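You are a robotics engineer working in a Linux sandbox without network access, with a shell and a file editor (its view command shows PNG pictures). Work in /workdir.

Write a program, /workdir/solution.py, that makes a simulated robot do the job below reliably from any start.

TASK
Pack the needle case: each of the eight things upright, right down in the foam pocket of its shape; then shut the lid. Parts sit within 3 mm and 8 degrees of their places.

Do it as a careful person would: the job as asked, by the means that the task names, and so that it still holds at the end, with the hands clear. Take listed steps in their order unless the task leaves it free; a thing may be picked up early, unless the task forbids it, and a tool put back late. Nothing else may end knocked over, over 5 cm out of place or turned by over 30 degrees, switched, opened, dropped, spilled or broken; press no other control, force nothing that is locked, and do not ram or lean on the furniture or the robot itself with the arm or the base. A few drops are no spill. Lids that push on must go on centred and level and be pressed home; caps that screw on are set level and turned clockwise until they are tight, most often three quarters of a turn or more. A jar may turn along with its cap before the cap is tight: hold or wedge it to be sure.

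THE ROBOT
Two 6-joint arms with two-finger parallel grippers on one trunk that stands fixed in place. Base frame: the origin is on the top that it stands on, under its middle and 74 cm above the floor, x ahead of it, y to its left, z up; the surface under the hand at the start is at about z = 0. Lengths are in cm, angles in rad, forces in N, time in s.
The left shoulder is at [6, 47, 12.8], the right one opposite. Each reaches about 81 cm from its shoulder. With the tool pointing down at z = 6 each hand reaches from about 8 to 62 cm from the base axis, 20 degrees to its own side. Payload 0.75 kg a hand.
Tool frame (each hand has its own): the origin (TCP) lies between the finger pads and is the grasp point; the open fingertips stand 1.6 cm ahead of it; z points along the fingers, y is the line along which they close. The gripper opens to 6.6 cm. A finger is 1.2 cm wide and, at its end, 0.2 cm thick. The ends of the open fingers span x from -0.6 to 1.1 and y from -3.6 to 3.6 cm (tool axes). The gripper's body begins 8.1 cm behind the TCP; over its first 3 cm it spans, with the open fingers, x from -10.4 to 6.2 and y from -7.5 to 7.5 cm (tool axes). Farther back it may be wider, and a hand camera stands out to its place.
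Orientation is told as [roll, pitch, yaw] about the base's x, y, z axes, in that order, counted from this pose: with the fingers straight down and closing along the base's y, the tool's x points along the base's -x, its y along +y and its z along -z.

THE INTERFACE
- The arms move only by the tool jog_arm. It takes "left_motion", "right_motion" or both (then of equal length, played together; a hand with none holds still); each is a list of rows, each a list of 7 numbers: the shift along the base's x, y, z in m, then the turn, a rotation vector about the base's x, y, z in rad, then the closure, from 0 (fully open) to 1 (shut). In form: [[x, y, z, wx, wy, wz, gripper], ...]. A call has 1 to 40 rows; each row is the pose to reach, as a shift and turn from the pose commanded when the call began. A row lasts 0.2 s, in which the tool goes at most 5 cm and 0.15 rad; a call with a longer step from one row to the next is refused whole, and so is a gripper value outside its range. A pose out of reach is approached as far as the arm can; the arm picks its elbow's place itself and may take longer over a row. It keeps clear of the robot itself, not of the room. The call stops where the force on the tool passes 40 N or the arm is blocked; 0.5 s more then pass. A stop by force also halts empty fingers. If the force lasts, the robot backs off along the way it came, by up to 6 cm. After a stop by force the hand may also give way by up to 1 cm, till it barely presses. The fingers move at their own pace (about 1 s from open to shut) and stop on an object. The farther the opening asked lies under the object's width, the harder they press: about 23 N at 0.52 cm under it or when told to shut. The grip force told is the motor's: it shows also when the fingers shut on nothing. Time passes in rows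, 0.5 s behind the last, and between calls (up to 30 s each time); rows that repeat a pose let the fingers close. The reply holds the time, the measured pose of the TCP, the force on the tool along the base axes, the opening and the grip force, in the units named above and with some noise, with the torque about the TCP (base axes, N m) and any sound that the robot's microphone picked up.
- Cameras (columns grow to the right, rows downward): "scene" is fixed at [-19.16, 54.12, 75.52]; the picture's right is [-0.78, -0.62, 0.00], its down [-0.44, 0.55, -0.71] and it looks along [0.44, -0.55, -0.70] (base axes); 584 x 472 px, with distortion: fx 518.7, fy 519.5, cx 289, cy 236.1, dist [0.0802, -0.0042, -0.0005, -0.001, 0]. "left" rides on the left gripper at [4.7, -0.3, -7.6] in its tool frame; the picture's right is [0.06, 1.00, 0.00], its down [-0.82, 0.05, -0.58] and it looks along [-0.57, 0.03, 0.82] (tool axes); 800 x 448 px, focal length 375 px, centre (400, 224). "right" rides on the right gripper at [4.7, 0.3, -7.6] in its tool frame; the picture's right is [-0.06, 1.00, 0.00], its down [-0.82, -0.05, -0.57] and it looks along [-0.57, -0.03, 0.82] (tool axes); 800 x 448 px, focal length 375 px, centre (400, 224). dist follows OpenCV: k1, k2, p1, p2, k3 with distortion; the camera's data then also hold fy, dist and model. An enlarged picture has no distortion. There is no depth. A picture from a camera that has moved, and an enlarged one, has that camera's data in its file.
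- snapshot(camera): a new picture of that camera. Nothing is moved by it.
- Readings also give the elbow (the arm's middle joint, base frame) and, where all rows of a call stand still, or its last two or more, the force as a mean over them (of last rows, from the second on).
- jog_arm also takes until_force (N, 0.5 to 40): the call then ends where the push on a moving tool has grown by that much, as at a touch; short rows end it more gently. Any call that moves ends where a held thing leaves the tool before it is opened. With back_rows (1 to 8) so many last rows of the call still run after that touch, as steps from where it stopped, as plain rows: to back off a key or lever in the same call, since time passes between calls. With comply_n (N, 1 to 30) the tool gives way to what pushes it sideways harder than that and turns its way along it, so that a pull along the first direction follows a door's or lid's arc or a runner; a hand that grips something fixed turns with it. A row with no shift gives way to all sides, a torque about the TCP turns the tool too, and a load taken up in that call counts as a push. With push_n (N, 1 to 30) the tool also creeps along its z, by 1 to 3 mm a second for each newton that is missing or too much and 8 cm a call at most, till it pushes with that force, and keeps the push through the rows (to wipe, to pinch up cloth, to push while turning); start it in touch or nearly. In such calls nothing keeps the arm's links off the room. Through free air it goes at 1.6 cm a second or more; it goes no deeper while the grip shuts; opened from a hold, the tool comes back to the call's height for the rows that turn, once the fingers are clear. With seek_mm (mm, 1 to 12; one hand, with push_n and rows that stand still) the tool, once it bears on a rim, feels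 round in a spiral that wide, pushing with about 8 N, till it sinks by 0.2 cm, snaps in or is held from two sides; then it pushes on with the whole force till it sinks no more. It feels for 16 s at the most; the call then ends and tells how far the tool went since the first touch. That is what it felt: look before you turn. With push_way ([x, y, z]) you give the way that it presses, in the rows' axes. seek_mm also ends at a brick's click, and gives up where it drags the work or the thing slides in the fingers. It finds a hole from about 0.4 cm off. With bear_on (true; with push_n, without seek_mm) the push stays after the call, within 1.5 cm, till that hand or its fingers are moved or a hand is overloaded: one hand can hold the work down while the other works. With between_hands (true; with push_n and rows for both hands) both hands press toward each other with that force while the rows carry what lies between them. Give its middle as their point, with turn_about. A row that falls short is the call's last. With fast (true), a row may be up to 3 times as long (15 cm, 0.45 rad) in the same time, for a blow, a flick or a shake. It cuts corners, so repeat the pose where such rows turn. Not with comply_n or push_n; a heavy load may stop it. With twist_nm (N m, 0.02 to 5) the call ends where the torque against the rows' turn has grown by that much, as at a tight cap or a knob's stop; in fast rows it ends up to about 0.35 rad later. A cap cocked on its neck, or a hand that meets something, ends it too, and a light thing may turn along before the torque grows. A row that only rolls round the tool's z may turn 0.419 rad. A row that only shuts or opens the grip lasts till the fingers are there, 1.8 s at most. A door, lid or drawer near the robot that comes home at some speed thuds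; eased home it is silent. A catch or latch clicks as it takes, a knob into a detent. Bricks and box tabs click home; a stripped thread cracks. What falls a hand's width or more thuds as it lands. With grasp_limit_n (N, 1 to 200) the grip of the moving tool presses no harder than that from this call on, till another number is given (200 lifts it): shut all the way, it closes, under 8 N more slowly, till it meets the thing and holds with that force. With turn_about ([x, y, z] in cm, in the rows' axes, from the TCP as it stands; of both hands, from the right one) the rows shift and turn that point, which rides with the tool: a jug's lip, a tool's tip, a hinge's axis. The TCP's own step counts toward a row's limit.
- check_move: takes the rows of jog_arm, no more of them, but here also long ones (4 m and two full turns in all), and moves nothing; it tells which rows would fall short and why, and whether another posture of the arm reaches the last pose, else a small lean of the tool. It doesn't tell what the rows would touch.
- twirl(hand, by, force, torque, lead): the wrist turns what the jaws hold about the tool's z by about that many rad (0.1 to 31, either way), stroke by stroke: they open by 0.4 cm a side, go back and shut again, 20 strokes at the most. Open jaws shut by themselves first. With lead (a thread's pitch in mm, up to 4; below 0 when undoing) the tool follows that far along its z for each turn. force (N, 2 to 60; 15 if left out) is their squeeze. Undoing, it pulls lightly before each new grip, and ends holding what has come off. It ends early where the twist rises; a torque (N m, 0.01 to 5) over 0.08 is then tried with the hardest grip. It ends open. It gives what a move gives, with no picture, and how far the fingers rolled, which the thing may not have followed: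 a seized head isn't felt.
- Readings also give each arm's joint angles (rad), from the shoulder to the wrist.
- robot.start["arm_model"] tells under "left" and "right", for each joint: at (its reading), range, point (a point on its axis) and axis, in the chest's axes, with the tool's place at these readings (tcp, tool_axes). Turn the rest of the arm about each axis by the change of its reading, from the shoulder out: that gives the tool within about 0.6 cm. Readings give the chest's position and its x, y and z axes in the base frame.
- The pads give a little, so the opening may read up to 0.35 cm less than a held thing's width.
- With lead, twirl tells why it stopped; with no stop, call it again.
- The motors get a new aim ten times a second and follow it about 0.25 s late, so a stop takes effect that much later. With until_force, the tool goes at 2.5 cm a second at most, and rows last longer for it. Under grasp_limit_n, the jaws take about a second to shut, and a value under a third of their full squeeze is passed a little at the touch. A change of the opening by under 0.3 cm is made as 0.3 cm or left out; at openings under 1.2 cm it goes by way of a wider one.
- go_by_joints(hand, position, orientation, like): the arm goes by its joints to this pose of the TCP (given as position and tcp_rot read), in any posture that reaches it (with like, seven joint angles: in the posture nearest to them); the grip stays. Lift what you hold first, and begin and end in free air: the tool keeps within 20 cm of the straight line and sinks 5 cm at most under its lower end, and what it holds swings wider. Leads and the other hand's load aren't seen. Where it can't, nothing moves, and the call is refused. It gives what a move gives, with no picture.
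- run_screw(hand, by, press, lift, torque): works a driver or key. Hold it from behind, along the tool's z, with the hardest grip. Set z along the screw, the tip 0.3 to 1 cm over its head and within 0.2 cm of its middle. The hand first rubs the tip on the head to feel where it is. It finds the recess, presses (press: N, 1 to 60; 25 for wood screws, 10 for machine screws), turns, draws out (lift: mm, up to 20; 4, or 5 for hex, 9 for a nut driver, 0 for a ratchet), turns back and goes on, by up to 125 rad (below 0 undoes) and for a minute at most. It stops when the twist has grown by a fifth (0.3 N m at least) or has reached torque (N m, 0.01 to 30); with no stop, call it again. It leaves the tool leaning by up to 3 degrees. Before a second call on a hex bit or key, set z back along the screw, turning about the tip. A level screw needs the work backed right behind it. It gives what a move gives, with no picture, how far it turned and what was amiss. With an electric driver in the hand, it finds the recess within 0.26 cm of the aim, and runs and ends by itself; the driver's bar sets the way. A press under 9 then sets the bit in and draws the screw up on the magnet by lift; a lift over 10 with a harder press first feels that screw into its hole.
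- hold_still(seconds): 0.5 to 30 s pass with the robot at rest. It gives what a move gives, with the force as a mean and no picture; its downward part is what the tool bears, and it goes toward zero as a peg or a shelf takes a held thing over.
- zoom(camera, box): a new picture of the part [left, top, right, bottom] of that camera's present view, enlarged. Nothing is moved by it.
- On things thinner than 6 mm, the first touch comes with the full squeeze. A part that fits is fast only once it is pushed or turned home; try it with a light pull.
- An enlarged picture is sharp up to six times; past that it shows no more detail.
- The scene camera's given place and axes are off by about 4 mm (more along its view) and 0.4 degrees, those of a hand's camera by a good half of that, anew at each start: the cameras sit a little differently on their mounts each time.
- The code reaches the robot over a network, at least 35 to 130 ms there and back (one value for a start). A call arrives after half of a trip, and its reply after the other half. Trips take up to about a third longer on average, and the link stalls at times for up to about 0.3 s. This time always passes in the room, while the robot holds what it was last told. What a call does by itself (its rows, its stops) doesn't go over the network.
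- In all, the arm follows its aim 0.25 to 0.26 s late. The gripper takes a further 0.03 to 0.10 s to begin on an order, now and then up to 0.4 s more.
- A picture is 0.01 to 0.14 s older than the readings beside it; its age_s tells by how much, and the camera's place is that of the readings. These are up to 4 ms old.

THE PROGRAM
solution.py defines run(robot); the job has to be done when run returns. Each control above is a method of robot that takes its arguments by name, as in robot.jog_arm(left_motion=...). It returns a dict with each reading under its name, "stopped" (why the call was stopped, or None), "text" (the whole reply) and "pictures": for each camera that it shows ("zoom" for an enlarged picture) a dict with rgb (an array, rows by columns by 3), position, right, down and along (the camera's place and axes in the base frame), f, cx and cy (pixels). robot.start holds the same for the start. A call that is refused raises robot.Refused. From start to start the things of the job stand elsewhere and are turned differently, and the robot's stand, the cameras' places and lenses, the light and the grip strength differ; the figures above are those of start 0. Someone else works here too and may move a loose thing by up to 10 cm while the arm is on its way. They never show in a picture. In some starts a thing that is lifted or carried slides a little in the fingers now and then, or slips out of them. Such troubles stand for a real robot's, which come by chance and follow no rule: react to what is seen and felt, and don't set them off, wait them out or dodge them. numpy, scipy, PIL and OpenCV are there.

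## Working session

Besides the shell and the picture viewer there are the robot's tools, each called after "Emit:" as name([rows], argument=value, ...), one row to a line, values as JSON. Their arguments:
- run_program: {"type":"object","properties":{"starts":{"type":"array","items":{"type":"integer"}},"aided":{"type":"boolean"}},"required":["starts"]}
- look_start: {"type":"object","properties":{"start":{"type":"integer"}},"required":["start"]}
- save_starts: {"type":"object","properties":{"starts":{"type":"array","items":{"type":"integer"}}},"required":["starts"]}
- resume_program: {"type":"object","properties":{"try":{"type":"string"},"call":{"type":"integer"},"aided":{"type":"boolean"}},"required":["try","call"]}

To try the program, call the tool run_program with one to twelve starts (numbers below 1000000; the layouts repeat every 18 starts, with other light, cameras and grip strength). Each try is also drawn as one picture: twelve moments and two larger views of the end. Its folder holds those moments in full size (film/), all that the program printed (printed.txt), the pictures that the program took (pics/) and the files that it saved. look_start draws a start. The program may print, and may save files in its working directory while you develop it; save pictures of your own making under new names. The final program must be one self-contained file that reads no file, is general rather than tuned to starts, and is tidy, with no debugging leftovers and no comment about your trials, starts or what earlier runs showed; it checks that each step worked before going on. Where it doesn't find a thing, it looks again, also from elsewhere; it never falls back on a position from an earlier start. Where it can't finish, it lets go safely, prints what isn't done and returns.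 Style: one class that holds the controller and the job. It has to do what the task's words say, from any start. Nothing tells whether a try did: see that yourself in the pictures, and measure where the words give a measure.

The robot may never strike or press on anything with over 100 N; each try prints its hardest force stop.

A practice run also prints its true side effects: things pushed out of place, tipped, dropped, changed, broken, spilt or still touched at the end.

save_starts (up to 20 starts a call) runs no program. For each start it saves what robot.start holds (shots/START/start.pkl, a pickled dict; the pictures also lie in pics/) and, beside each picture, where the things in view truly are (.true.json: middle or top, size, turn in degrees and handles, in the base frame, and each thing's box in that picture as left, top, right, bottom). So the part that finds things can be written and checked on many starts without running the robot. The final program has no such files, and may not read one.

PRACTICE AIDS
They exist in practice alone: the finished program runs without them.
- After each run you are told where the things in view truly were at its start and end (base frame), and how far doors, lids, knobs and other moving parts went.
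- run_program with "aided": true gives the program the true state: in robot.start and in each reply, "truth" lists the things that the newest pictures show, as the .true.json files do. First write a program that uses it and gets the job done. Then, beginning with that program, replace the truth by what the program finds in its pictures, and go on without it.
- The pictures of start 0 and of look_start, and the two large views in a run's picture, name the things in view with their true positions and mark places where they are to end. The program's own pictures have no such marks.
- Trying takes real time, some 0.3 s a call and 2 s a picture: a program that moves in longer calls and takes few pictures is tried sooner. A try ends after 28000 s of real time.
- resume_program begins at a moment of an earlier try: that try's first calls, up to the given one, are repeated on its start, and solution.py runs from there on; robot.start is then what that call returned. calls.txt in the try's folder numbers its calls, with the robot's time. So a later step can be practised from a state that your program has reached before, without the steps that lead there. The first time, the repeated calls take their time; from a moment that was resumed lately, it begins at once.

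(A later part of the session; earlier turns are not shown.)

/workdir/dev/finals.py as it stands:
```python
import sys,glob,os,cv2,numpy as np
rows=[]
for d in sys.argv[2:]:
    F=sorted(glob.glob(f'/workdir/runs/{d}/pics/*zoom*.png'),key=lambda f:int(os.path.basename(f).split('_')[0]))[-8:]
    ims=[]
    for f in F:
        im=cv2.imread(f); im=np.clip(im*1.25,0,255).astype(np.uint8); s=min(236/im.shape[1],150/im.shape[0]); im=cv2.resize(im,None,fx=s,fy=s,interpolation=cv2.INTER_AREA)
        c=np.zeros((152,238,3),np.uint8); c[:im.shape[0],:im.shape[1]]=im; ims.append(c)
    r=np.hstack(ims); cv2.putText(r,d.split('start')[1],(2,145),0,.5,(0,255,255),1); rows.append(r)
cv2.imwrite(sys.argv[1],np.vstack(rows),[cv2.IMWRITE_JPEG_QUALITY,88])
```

```bash
cd /workdir && mkdir -p v && python3 dev/finals.py v/a.jpg 054_start3024 054_start3027 054_start3028 054_start3031 054_start3033 054_start3034 054_start3035; ls runs/054_start3028 runs/054_start3028/film
```

```text
runs/054_start3028:
calls.txt
film
film.png
pics
printed.txt
solution.py

runs/054_start3028/film:
00_0s.png
01_27s.png
02_84s.png
03_121s.png
04_156s.png
05_225s.png
06_277s.png
07_383s.png
08_455s.png
09_550s.png
10_720s.png
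11_777s.png
```

View /workdir/v/a.jpg

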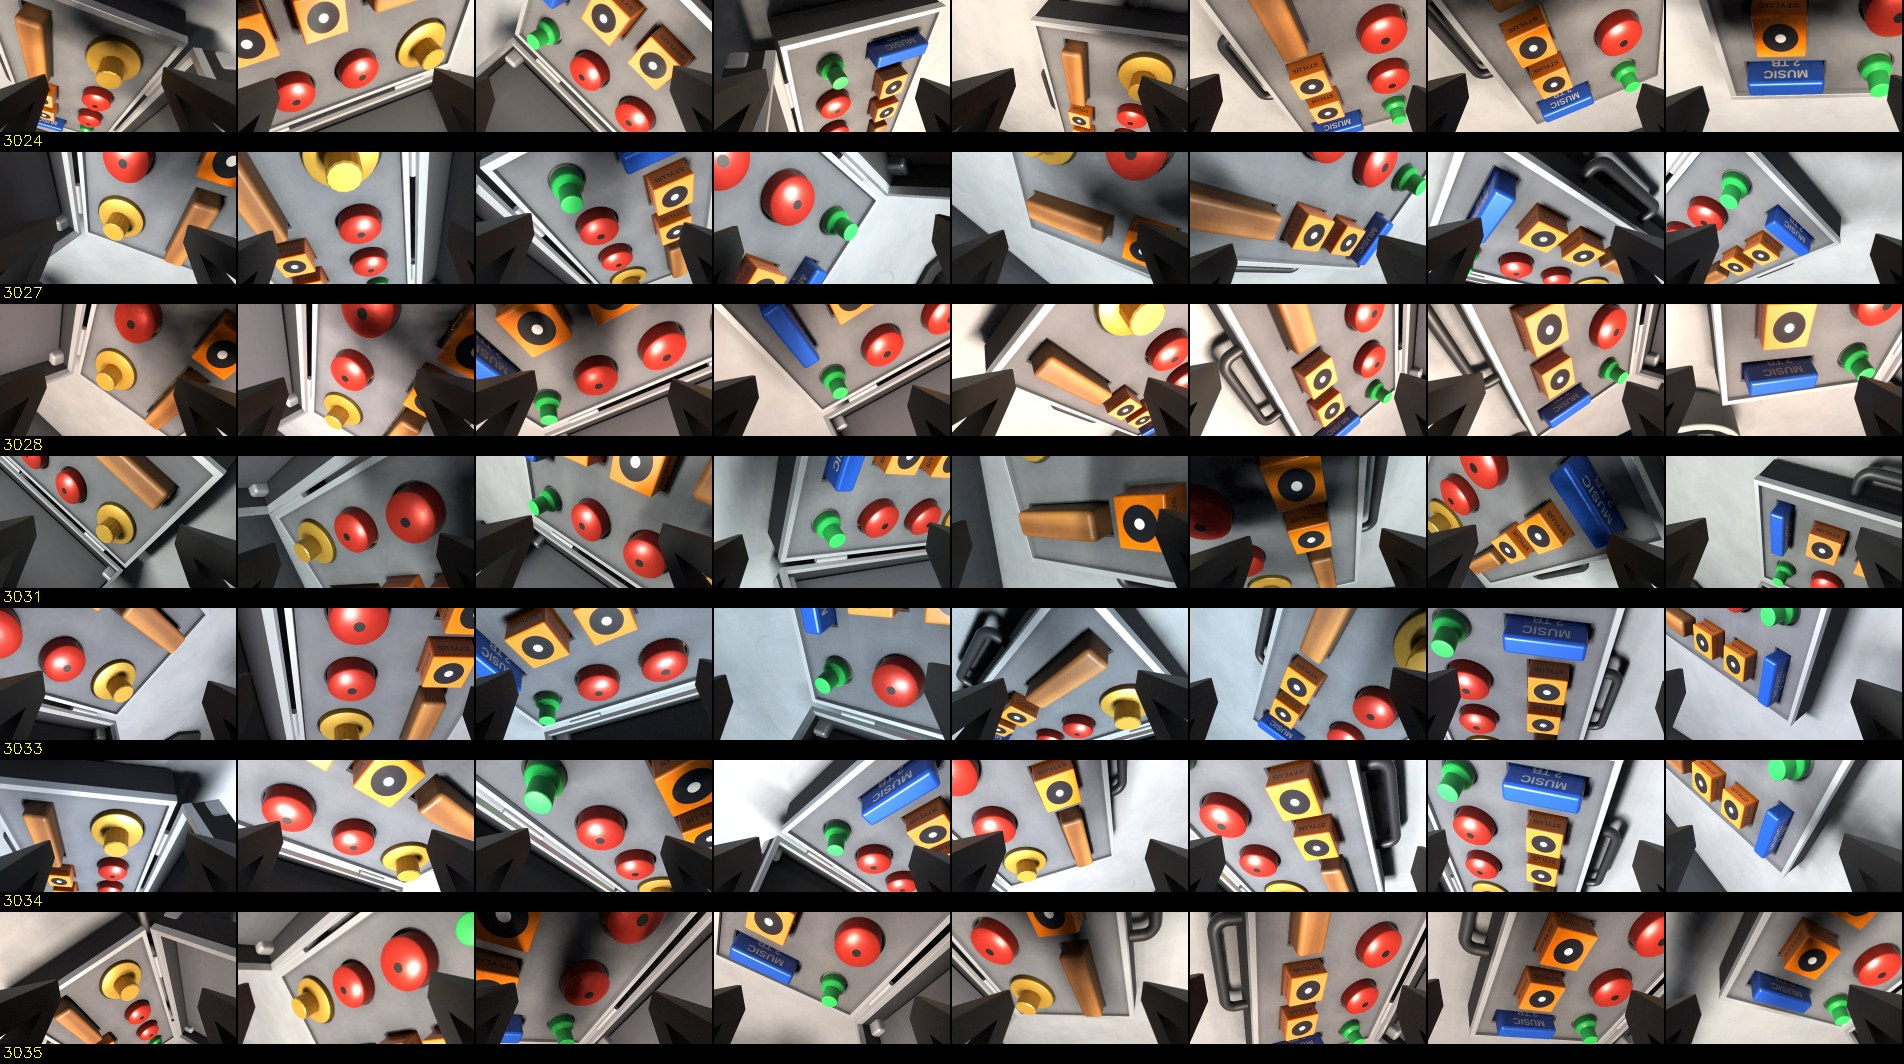

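Emit:
run_program(starts=[3036,3037,3038,3039,3040,3041,3042,3043,3044,3045,3046,3047])

```text
start 3036: the program ran to its end; ended at 788 s after 354 calls; force stops 0; side effects: none; picture: runs/055_start3036/film.png
truly, at the start (base frame, cm): needle case middle [24.3, 0.2, 2.3], turned 1.0 degrees; record weight middle [20.6, -29.6, 2.0], turned -54.0 degrees; record centre middle [44.3, 3.9, 1.3], turned 145.0 degrees; record centre middle [34.0, -26.6, 1.3], turned -153.0 degrees; stylus cleaner bottle middle [52.5, 10.3, 2.8], turned -71.0 degrees; record brush middle [15.4, -16.3, 1.7], turned 166.0 degrees; stylus box middle [17.7, 23.2, 1.7], turned -151.0 degrees; stylus box middle [34.9, -32.9, 1.7], turned 108.0 degrees; music drive middle [28.0, 26.5, 2.2], turned 172.0 degrees; needle case lid middle [24.0, 15.4, 11.6], turned to 110.0 degrees (shut 0.0, open 110.0)
truly, at the end (base frame, cm): needle case middle [24.3, 0.2, 2.3], turned 1.0 degrees; record centre middle [28.4, 5.2, 4.5], turned -118.0 degrees; stylus cleaner bottle middle [33.9, 5.7, 4.0], turned -28.0 degrees; stylus box middle [24.8, -1.9, 4.3], turned 1.0 degrees; stylus box middle [29.8, -1.7, 4.3], turned -179.0 degrees; music drive middle [34.7, -1.4, 4.0], turned -179.0 degrees; needle case lid middle [24.3, 1.5, 7.3], turned to -0.0 degrees (shut 0.0, open 110.0)
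truly, parts that move: needle case lid turns from 0 (shut) to 110 (open) degrees: 110 at the start, -0 to 110 on the way, -0 at the end
The case is packed and shut.

start 3037: the program ran to its end; ended at 758 s after 380 calls; force stops 0; side effects: none; picture: runs/055_start3037/film.png
truly, at the start (base frame, cm): needle case middle [26.2, -3.0, 2.3], turned -166.0 degrees; record weight middle [16.1, -23.1, 2.0], turned -68.0 degrees; record centre middle [28.5, 17.2, 1.3], turned -33.0 degrees; record centre middle [19.2, -46.0, 1.3], turned -173.0 degrees; stylus cleaner bottle middle [44.5, 29.9, 2.8], turned -99.0 degrees; stylus box middle [26.5, 29.3, 1.7], turned 125.0 degrees; stylus box middle [45.7, -9.1, 1.7], turned -73.0 degrees; music drive middle [15.8, 14.1, 2.2], turned -141.0 degrees; needle case lid middle [29.9, -17.7, 11.6], turned to 110.0 degrees (shut 0.0, open 110.0)
truly, at the end (base frame, cm): needle case middle [26.2, -3.0, 2.3], turned -166.0 degrees; record weight middle [36.1, -5.6, 4.8], turned -81.0 degrees; record centre middle [29.4, -7.3, 4.5], turned -72.0 degrees; record centre middle [23.4, -8.7, 4.5], turned -48.0 degrees; stylus cleaner bottle middle [18.0, -10.5, 4.0], turned -136.0 degrees; record brush middle [32.9, 1.0, 4.3], turned -166.0 degrees; stylus box middle [25.4, -1.1, 4.3], turned 104.0 degrees; stylus box middle [20.5, -2.3, 4.3], turned -77.0 degrees; music drive middle [15.8, -3.9, 4.0], turned -166.0 degrees; needle case lid middle [26.5, -4.2, 7.3], turned to -0.0 degrees (shut 0.0, open 110.0)
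truly, parts that move: needle case lid turns from 0 (shut) to 110 (open) degrees: 110 at the start, -0 to 110 on the way, -0 at the end
Setback: the right hand has no room for the stylus box.
The case is packed and shut.

start 3038: the program ran to its end; ended at 1188 s after 553 calls; force stops 1, the hardest at 40 N; side effects: none; picture: runs/055_start3038/film.png
truly, at the start (base frame, cm): needle case middle [49.9, -2.8, 2.3], turned 5.0 degrees; record weight middle [62.9, -27.4, 2.0], turned -80.0 degrees; record centre middle [49.0, 29.1, 1.3], turned 38.0 degrees; record centre middle [28.6, -31.6, 1.3], turned 20.0 degrees; stylus cleaner bottle middle [31.9, 21.0, 2.8], turned -40.0 degrees; record brush middle [35.2, -28.0, 1.7], turned -77.0 degrees; stylus box middle [46.3, 16.1, 1.7], turned -173.0 degrees; stylus box middle [28.4, -11.9, 1.7], turned -10.0 degrees; music drive middle [23.6, 25.4, 2.2], turned -175.0 degrees; needle case lid middle [48.5, 12.3, 11.6], turned to 110.0 degrees (shut 0.0, open 110.0)
truly, at the end (base frame, cm): needle case middle [50.0, -2.8, 2.3], turned 5.0 degrees; record weight middle [40.5, 1.3, 4.8], turned -68.0 degrees; record centre middle [53.8, 2.6, 4.5], turned 26.0 degrees; record centre middle [47.6, 2.0, 4.5], turned 92.0 degrees; stylus cleaner bottle middle [59.3, 3.3, 4.0], turned -48.0 degrees; record brush middle [42.9, -5.6, 4.3], turned 5.0 degrees; stylus box middle [50.6, -4.7, 4.3], turned 5.0 degrees; stylus box middle [55.6, -4.2, 4.3], turned 6.0 degrees; music drive middle [60.4, -3.5, 4.0], turned 5.0 degrees
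truly, parts that move: needle case lid turns from 0 (shut) to 110 (open) degrees: 110 at the start, -0 to 110 on the way, -0 at the end
Setback: the fingers did not close on the stylus cleaner bottle.
Setback: the right arm did not finish its move (stopped in row 11 (right hand): the held thing left the tool).
Setback: the right arm did not finish its move (stopped in row 11 (right hand): the held thing left the tool).
Setback: the record brush is not where it was.
Setback: the record centre is not where it was.
The case is packed and shut.

start 3039: the program ran to its end; ended at 764 s after 351 calls; force stops 0; side effects: none; picture: runs/055_start3039/film.png
truly, at the start (base frame, cm): needle case middle [36.9, -6.8, 2.3], turned 16.0 degrees; record weight middle [40.2, -37.6, 2.0], turned 64.0 degrees; record centre middle [36.3, 23.8, 1.3], turned -7.0 degrees; record centre middle [7.6, -28.6, 1.3], turned 36.0 degrees; stylus cleaner bottle middle [46.2, 32.2, 2.8], turned -146.0 degrees; record brush middle [45.9, -25.5, 1.7], turned 65.0 degrees; stylus box middle [27.8, 15.5, 1.7], turned 168.0 degrees; stylus box middle [22.1, -34.2, 1.7], turned -130.0 degrees; music drive middle [14.8, 16.2, 2.2], turned 107.0 degrees; needle case lid middle [32.8, 7.8, 11.6], turned to 110.0 degrees (shut 0.0, open 110.0)
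truly, at the end (base frame, cm): needle case middle [36.9, -6.8, 2.3], turned 16.0 degrees; record weight middle [26.9, -4.4, 4.8], turned 19.0 degrees; record centre middle [33.6, -2.6, 4.5], turned -56.0 degrees; record centre middle [39.7, -0.9, 4.5], turned 126.0 degrees; stylus cleaner bottle middle [45.0, 0.9, 4.0], turned 165.0 degrees; record brush middle [30.4, -10.9, 4.3], turned 16.0 degrees; stylus box middle [38.0, -8.7, 4.3], turned 106.0 degrees; stylus box middle [42.8, -7.2, 4.3], turned -164.0 degrees; music drive middle [47.3, -5.6, 4.0], turned 16.0 degrees; needle case lid middle [36.6, -5.6, 7.3], turned to -0.0 degrees (shut 0.0, open 110.0)
truly, parts that move: needle case lid turns from 0 (shut) to 110 (open) degrees: 110 at the start, -0 to 110 on the way, -0 at the end
The case is packed and shut.

start 3040: the program ran to its end; ended at 814 s after 386 calls; force stops 0; side effects: none; picture: runs/055_start3040/film.png
truly, at the start (base frame, cm): needle case middle [39.1, 5.0, 2.3], turned -167.0 degrees; record centre middle [36.4, 23.8, 1.3], turned -70.0 degrees; record centre middle [13.5, -22.3, 1.3], turned -77.0 degrees; stylus cleaner bottle middle [21.4, 24.1, 2.8], turned 48.0 degrees; record brush middle [19.7, -11.1, 1.7], turned -108.0 degrees; stylus box middle [20.8, 33.7, 1.7], turned 143.0 degrees; stylus box middle [27.7, -17.8, 1.7], turned -123.0 degrees; music drive middle [21.1, 16.0, 2.2], turned 0.0 degrees; needle case lid middle [42.4, -9.8, 11.6], turned to 110.0 degrees (shut 0.0, open 110.0)
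truly, at the end (base frame, cm): needle case middle [39.1, 5.0, 2.3], turned -167.0 degrees; record centre middle [42.0, 0.7, 4.5], turned -85.0 degrees; record centre middle [36.1, -0.6, 4.5], turned -86.0 degrees; stylus cleaner bottle middle [30.6, -2.3, 4.0], turned 73.0 degrees; record brush middle [45.8, 8.8, 4.3], turned -167.0 degrees; stylus box middle [38.2, 6.9, 4.3], turned 103.0 degrees; stylus box middle [33.4, 6.0, 4.3], turned 103.0 degrees; music drive middle [28.7, 4.5, 4.0], turned 13.0 degrees; needle case lid middle [39.3, 3.8, 7.3], turned to -0.0 degrees (shut 0.0, open 110.0)
truly, parts that move: needle case lid turns from 0 (shut) to 110 (open) degrees: 110 at the start, -0 to 110 on the way, -0 at the end
The case is packed and shut.

start 3041: the program ran to its end; ended at 887 s after 414 calls; force stops 0; side effects: none; picture: runs/055_start3041/film.png
truly, at the start (base frame, cm): needle case middle [47.1, -2.3, 2.3], turned -25.0 degrees; record weight middle [22.6, -29.4, 2.0], turned 121.0 degrees; record centre middle [37.3, 35.3, 1.3], turned -146.0 degrees; record centre middle [25.7, -47.3, 1.3], turned 50.0 degrees; stylus cleaner bottle middle [19.6, 4.3, 2.8], turned 27.0 degrees; record brush middle [49.8, -40.2, 1.7], turned 63.0 degrees; stylus box middle [30.8, 20.3, 1.7], turned 130.0 degrees; stylus box middle [36.2, -28.8, 1.7], turned 163.0 degrees; music drive middle [18.5, -10.1, 2.2], turned 69.0 degrees; needle case lid middle [53.5, 11.5, 11.6], turned to 110.0 degrees (shut 0.0, open 110.0)
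truly, at the end (base frame, cm): needle case middle [47.1, -2.3, 2.3], turned -25.0 degrees; record weight middle [40.9, 6.0, 4.8], turned -161.0 degrees; record centre middle [47.4, 2.9, 4.5], turned -156.0 degrees; record centre middle [53.0, 0.4, 4.5], turned -22.0 degrees; stylus cleaner bottle middle [58.1, -1.7, 4.0], turned 48.0 degrees; record brush middle [39.4, -1.3, 4.3], turned -25.0 degrees; stylus box middle [46.6, -4.4, 4.3], turned 65.0 degrees; stylus box middle [51.2, -6.6, 4.3], turned 155.0 degrees; music drive middle [55.8, -8.2, 4.0], turned 155.0 degrees
truly, parts that move: needle case lid turns from 0 (shut) to 110 (open) degrees: 110 at the start, -0 to 110 on the way, -0 at the end
The case is packed and shut.

start 3042: the program ran to its end; ended at 766 s after 356 calls; force stops 0; side effects: none; picture: runs/055_start3042/film.png
truly, at the start (base frame, cm): needle case middle [28.6, 2.3, 2.3], turned 8.0 degrees; record weight middle [27.2, -27.0, 2.0], turned -143.0 degrees; record centre middle [13.9, 31.0, 1.3], turned 77.0 degrees; record centre middle [52.8, -32.4, 1.3], turned 29.0 degrees; stylus cleaner bottle middle [10.1, 17.2, 2.8], turned -143.0 degrees; record brush middle [12.3, -16.1, 1.7], turned -110.0 degrees; stylus box middle [20.6, 26.5, 1.7], turned 18.0 degrees; stylus box middle [27.5, -46.2, 1.7], turned -157.0 degrees; music drive middle [9.6, 3.6, 2.2], turned 170.0 degrees; needle case lid middle [26.5, 17.3, 11.6], turned to 110.0 degrees (shut 0.0, open 110.0)
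truly, at the end (base frame, cm): needle case middle [28.6, 2.3, 2.3], turned 8.0 degrees; record weight middle [19.1, 6.0, 4.8], turned -108.0 degrees; record centre middle [26.0, 6.8, 4.5], turned 76.0 degrees; record centre middle [32.1, 7.7, 4.5], turned 40.0 degrees; stylus cleaner bottle middle [37.6, 8.7, 4.0], turned -106.0 degrees; record brush middle [21.6, -0.9, 4.3], turned -172.0 degrees; stylus box middle [29.4, 0.2, 4.3], turned 98.0 degrees; stylus box middle [34.3, 1.1, 4.3], turned -172.0 degrees; music drive middle [39.0, 1.9, 4.0], turned -172.0 degrees; needle case lid middle [28.4, 3.5, 7.3], turned to -0.0 degrees (shut 0.0, open 110.0)
truly, parts that move: needle case lid turns from 0 (shut) to 110 (open) degrees: 110 at the start, -0 to 110 on the way, -0 at the end
The case is packed and shut.

start 3043: the program ran to its end; ended at 758 s after 380 calls; force stops 0; side effects: none; picture: runs/055_start3043/film.png
truly, at the start (base frame, cm): needle case middle [33.1, -2.3, 2.3], turned -89.0 degrees; record weight middle [27.2, -22.3, 2.0], turned 57.0 degrees; record centre middle [35.5, 35.5, 1.3], turned 64.0 degrees; record centre middle [28.5, -38.1, 1.3], turned 25.0 degrees; stylus cleaner bottle middle [18.7, 14.4, 2.8], turned 114.0 degrees; record brush middle [47.6, -24.0, 1.7], turned 16.0 degrees; stylus box middle [58.0, 18.2, 1.7], turned 25.0 degrees; stylus box middle [45.8, -38.9, 1.7], turned -32.0 degrees; music drive middle [50.6, 7.9, 2.2], turned -178.0 degrees; needle case lid middle [48.3, -1.9, 11.6], turned to 110.0 degrees (shut 0.0, open 110.0)
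truly, at the end (base frame, cm): needle case middle [33.1, -2.3, 2.3], turned -89.0 degrees; record centre middle [38.0, -0.2, 4.5], turned 27.0 degrees; record centre middle [38.2, -6.3, 4.5], turned 70.0 degrees; stylus cleaner bottle middle [38.6, -11.9, 4.0], turned 99.0 degrees; record brush middle [30.6, 5.0, 4.3], turned 91.0 degrees; stylus box middle [31.2, -7.6, 4.3], turned 2.0 degrees; stylus box middle [31.0, -2.7, 4.3], turned 1.0 degrees; music drive middle [31.7, -12.5, 4.0], turned 91.0 degrees; needle case lid middle [34.4, -2.2, 7.3], turned to -0.0 degrees (shut 0.0, open 110.0)
truly, parts that move: needle case lid turns from 0 (shut) to 110 (open) degrees: 110 at the start, -0 to 110 on the way, -0 at the end
The case is packed and shut.

start 3044: the program ran to its end; ended at 726 s after 339 calls; force stops 0; side effects: none; picture: runs/055_start3044/film.png
truly, at the start (base frame, cm): needle case middle [32.9, -1.3, 2.3], turned 132.0 degrees; record weight middle [19.8, -25.1, 2.0], turned 69.0 degrees; record centre middle [30.7, 38.4, 1.3], turned 28.0 degrees; record centre middle [2.1, -21.3, 1.3], turned 156.0 degrees; stylus cleaner bottle middle [29.7, 19.3, 2.8], turned 121.0 degrees; record brush middle [44.2, -35.2, 1.7], turned -60.0 degrees; stylus box middle [51.0, 19.1, 1.7], turned -87.0 degrees; music drive middle [12.9, 18.2, 2.2], turned 36.0 degrees; needle case lid middle [21.7, -11.5, 11.6], turned to 110.0 degrees (shut 0.0, open 110.0)
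truly, at the end (base frame, cm): needle case middle [32.9, -1.3, 2.3], turned 132.0 degrees; record weight middle [35.4, -11.3, 4.8], turned -47.0 degrees; record centre middle [26.4, -1.5, 4.5], turned 39.0 degrees; record centre middle [30.6, -6.0, 4.5], turned 173.0 degrees; stylus cleaner bottle middle [22.5, 2.4, 4.0], turned 132.0 degrees; record brush middle [39.5, -5.3, 4.3], turned -48.0 degrees; stylus box middle [30.9, 4.0, 4.3], turned -138.0 degrees; stylus box middle [34.2, 0.5, 4.3], turned -138.0 degrees; music drive middle [27.5, 7.5, 4.0], turned -48.0 degrees; needle case lid middle [32.0, -2.2, 7.3], turned to -0.0 degrees (shut 0.0, open 110.0)
truly, parts that move: needle case lid turns from 0 (shut) to 110 (open) degrees: 110 at the start, -0 to 110 on the way, -0 at the end
The case is packed and shut.

start 3045: the program ran to its end; ended at 737 s after 337 calls; force stops 0; side effects: none; picture: runs/055_start3045/film.png
truly, at the start (base frame, cm): needle case middle [36.1, 4.5, 2.3], turned 119.0 degrees; record weight middle [38.3, -27.3, 2.0], turned 141.0 degrees; record centre middle [11.5, 1.2, 1.3], turned 60.0 degrees; record centre middle [17.1, -14.9, 1.3], turned 142.0 degrees; stylus cleaner bottle middle [26.5, 37.1, 2.8], turned -115.0 degrees; record brush middle [28.6, -24.4, 1.7], turned 53.0 degrees; stylus box middle [47.8, 28.6, 1.7], turned 67.0 degrees; stylus box middle [47.3, -16.9, 1.7], turned 85.0 degrees; music drive middle [12.9, 10.1, 2.2], turned -142.0 degrees; needle case lid middle [22.9, -2.8, 11.6], turned to 110.0 degrees (shut 0.0, open 110.0)
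truly, at the end (base frame, cm): needle case middle [36.2, 4.5, 2.3], turned 119.0 degrees; record weight middle [36.3, -5.7, 4.8], turned 141.0 degrees; record centre middle [29.9, 5.7, 4.5], turned -106.0 degrees; record centre middle [32.8, 0.5, 4.5], turned -7.0 degrees; stylus cleaner bottle middle [26.9, 10.5, 4.0], turned -115.0 degrees; record brush middle [41.8, -0.8, 4.3], turned 119.0 degrees; stylus box middle [37.9, 5.8, 4.3], turned 29.0 degrees; stylus box middle [35.4, 10.3, 4.3], turned 119.0 degrees; music drive middle [32.7, 14.4, 4.0], turned 119.0 degrees; needle case lid middle [35.0, 3.9, 7.3], turned to -0.0 degrees (shut 0.0, open 110.0)
truly, parts that move: needle case lid turns from 0 (shut) to 110 (open) degrees: 110 at the start, -0 to 110 on the way, -0 at the end
The case is packed and shut.

start 3046: the program ran to its end; ended at 816 s after 406 calls; force stops 0; side effects: none; picture: runs/055_start3046/film.png
truly, at the start (base frame, cm): needle case middle [22.9, -1.2, 2.3], turned -158.0 degrees; record weight middle [40.1, -42.3, 2.0], turned -163.0 degrees; record centre middle [38.9, 20.9, 1.3], turned -167.0 degrees; record centre middle [28.0, -45.1, 1.3], turned -135.0 degrees; stylus cleaner bottle middle [23.8, 37.8, 2.8], turned -161.0 degrees; record brush middle [49.3, -9.8, 1.7], turned 84.0 degrees; stylus box middle [44.7, 32.5, 1.7], turned -119.0 degrees; stylus box middle [44.8, -26.4, 1.7], turned -36.0 degrees; music drive middle [50.7, 23.2, 2.2], turned 139.0 degrees; needle case lid middle [28.7, -15.3, 11.6], turned to 110.0 degrees (shut 0.0, open 110.0)
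truly, at the end (base frame, cm): needle case middle [22.9, -1.2, 2.3], turned -158.0 degrees; record weight middle [33.2, -2.5, 4.8], turned -166.0 degrees; record centre middle [26.7, -5.1, 4.5], turned -164.0 degrees; record centre middle [21.0, -7.3, 4.5], turned -143.0 degrees; stylus cleaner bottle middle [15.9, -9.8, 4.0], turned 150.0 degrees; record brush middle [28.8, 3.7, 4.3], turned 22.0 degrees; stylus box middle [21.7, 0.4, 4.3], turned -158.0 degrees; stylus box middle [17.2, -1.3, 4.3], turned -68.0 degrees; music drive middle [12.8, -3.6, 4.0], turned 23.0 degrees; needle case lid middle [23.4, -2.4, 7.3], turned to -0.0 degrees (shut 0.0, open 110.0)
truly, parts that move: needle case lid turns from 0 (shut) to 110 (open) degrees: 110 at the start, -0 to 110 on the way, -0 at the end
Setback: the left arm did not finish its move (stopped in row 8 (left hand): the held thing left the tool).
The case is packed and shut.

start 3047: the program ran to its end; ended at 803 s after 391 calls; force stops 0; side effects: none; picture: runs/055_start3047/film.png
truly, at the start (base frame, cm): needle case middle [43.3, -4.7, 2.3], turned 61.0 degrees; record weight middle [22.6, -20.7, 2.0], turned -135.0 degrees; record centre middle [16.5, 34.0, 1.3], turned -8.0 degrees; record centre middle [38.3, -30.6, 1.3], turned 48.0 degrees; stylus cleaner bottle middle [31.4, 25.4, 2.8], turned -19.0 degrees; record brush middle [26.3, -32.9, 1.7], turned 175.0 degrees; stylus box middle [41.4, 37.0, 1.7], turned 89.0 degrees; stylus box middle [49.9, -31.5, 1.7], turned -56.0 degrees; music drive middle [23.9, 42.9, 2.2], turned 77.0 degrees; needle case lid middle [30.0, 2.6, 11.6], turned to 110.0 degrees (shut 0.0, open 110.0)
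truly, at the end (base frame, cm): needle case middle [43.3, -4.7, 2.3], turned 61.0 degrees; record centre middle [38.1, -4.0, 4.5], turned -115.0 degrees; record centre middle [41.1, 1.4, 4.5], turned 71.0 degrees; stylus cleaner bottle middle [43.4, 6.4, 4.0], turned -18.0 degrees; stylus box middle [47.7, -1.0, 4.3], turned -29.0 degrees; music drive middle [49.9, 3.5, 4.0], turned 61.0 degrees; needle case lid middle [42.2, -4.0, 7.3], turned to -0.0 degrees (shut 0.0, open 110.0)
truly, parts that move: needle case lid turns from 0 (shut) to 110 (open) degrees: 110 at the start, -0 to 110 on the way, -0 at the end
The case is packed and shut.
```

```bash
cd /workdir && cat dev/offline.py; head -5 runs/054_start3035/calls.txt | cut -c1-200; cat runs/054_start3035/printed.txt
```

```text
"""rebuilds the views of any run from its pictures"""
import sys,json,glob,os; sys.path[:0]=['/workdir','/workdir/dev']
from packer import *
import packer
np.set_printoptions(precision=2,suppress=True,linewidth=200)
def picture(F):
    P={k:(np.array(v) if type(v)==list else v) for k,v in json.load(open(F[:-4]+'.json')).items()}; P['rgb']=cv2.imread(F)[:,:,::-1].copy(); return P
class Off(Packer):
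    def __init__(s,run,start):
        s.run='/workdir/runs/'+run; L=[l.split() for l in open(s.run+'/calls.txt')]; shots=[int(l[0]) for l in L if l[3] in('snapshot','zoom')]
        F=sorted(glob.glob(s.run+'/pics/*.png'),key=lambda f:int(os.path.basename(f).split('_')[0]))[3:]; s.F=dict(zip(shots,F)); s.q={}
        import pickle; S=pickle.load(open(f'/workdir/shots/{start}/start.pkl','rb'))
        super().__init__(Record(start=S)); s.reading=dict(S)
    def read_joints(s,arm): return s.q[arm] if arm in s.q else super().read_joints(arm)
    def view(s,c,gap=6.6):
        cam=s.F[c].split('_')[-1][:-4]; P=picture(s.F[c])
        if cam=='zoom': cam=s.cam
        else: s.whites[cam].append(s.white_of(P['rgb']))
        s.cam=cam
        if cam!='scene': s.q[cam]=solve_joints(cam,s.camera_of(P)@inverse(s.hands[cam].mount)); s.reading[cam+'_finger_gap']=gap
        return s.view_of(cam,P)
def draw(p,view,fits=(),case=True):
    im=(255*np.clip(view.image[:,:,::-1]/255,0,1)**.65).astype(np.uint8).copy()
    for f in fits:
        for P,uv,c in p.silhouette(view,f.kind,f.pose): cv2.polylines(im,[cv2.convexHull(np.clip(uv*16,-99999,99999).astype(np.int32))],True,(255,255,0),1,shift=4)
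    if case:
        C=p.case_pose(); P,_,y=case_edges(carry(inverse(C),view.pose[:3,3])[0],[k for k in p.pockets if not k.filled]); P=carry(C,P); ok=p.shows(view,P,p.lid_boxes(p.lid_angle))
        for u in pixels_of(view,P[ok]): cv2.circle(im,(int(round(u[0])),int(round(u[1]))),1,(255,0,255),-1)
    return im
def sheet(ims,cols=3,w=620,h=350,out='/workdir/v/a.jpg'):
    K=[]
    for im in ims:
        s=min(w/im.shape[1],h/im.shape[0]); im=cv2.resize(im,None,fx=s,fy=s,interpolation=cv2.INTER_AREA); k=np.zeros((h+2,w+2,3),np.uint8); k[:im.shape[0],:im.shape[1]]=im; K.append(k)
    K+=[K[0]*0]*(-len(K)%cols); cv2.imwrite(out,np.vstack([np.hstack(K[i:i+cols]) for i in range(0,len(K),cols)]),[cv2.IMWRITE_JPEG_QUALITY,88])
_cv=packer.converge
def _conv(*a,**k): _conv.last=_cv(*a,**k); return _conv.last
packer.converge=_conv
1 1.6 s jog_arm
2 3.6 s jog_arm
3 6.0 s jog_arm
4 9.0 s jog_arm
5 14.8 s jog_arm
Setback: no thing can be taken to its pocket.
The case is packed and shut.
```

```bash
cd /workdir && python3 dev/finals.py v/a.jpg 055_start3036 055_start3040 055_start3043 055_start3047 055_start3038 055_start3046; tail -32 runs/055_start3038/calls.txt | cut -c1-160; grep -vn "jog_arm$\|snapshot$\|zoom$\|check_move$" runs/055_start3038/calls.txt | head -20
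```

```text
522 1111.8 s jog_arm
523 1111.9 s snapshot
524 1112.1 s zoom
525 1116.5 s jog_arm
526 1116.6 s snapshot
527 1116.8 s zoom
528 1121.0 s jog_arm
529 1121.1 s snapshot
530 1121.3 s zoom
531 1124.7 s jog_arm
532 1124.7 s snapshot
533 1124.9 s zoom
534 1127.2 s jog_arm
535 1134.0 s jog_arm
536 1139.5 s jog_arm
537 1145.0 s jog_arm
538 1147.8 s jog_arm
539 1156.5 s jog_arm
540 1156.6 s snapshot
541 1158.8 s jog_arm
542 1166.1 s jog_arm
543 1167.1 s jog_arm
544 1168.1 s jog_arm
545 1169.5 s jog_arm
546 1170.9 s jog_arm
547 1172.3 s jog_arm
548 1173.7 s jog_arm
549 1175.2 s jog_arm
550 1178.4 s jog_arm
551 1179.8 s jog_arm
552 1181.2 s jog_arm
553 1188.4 s jog_arm
```

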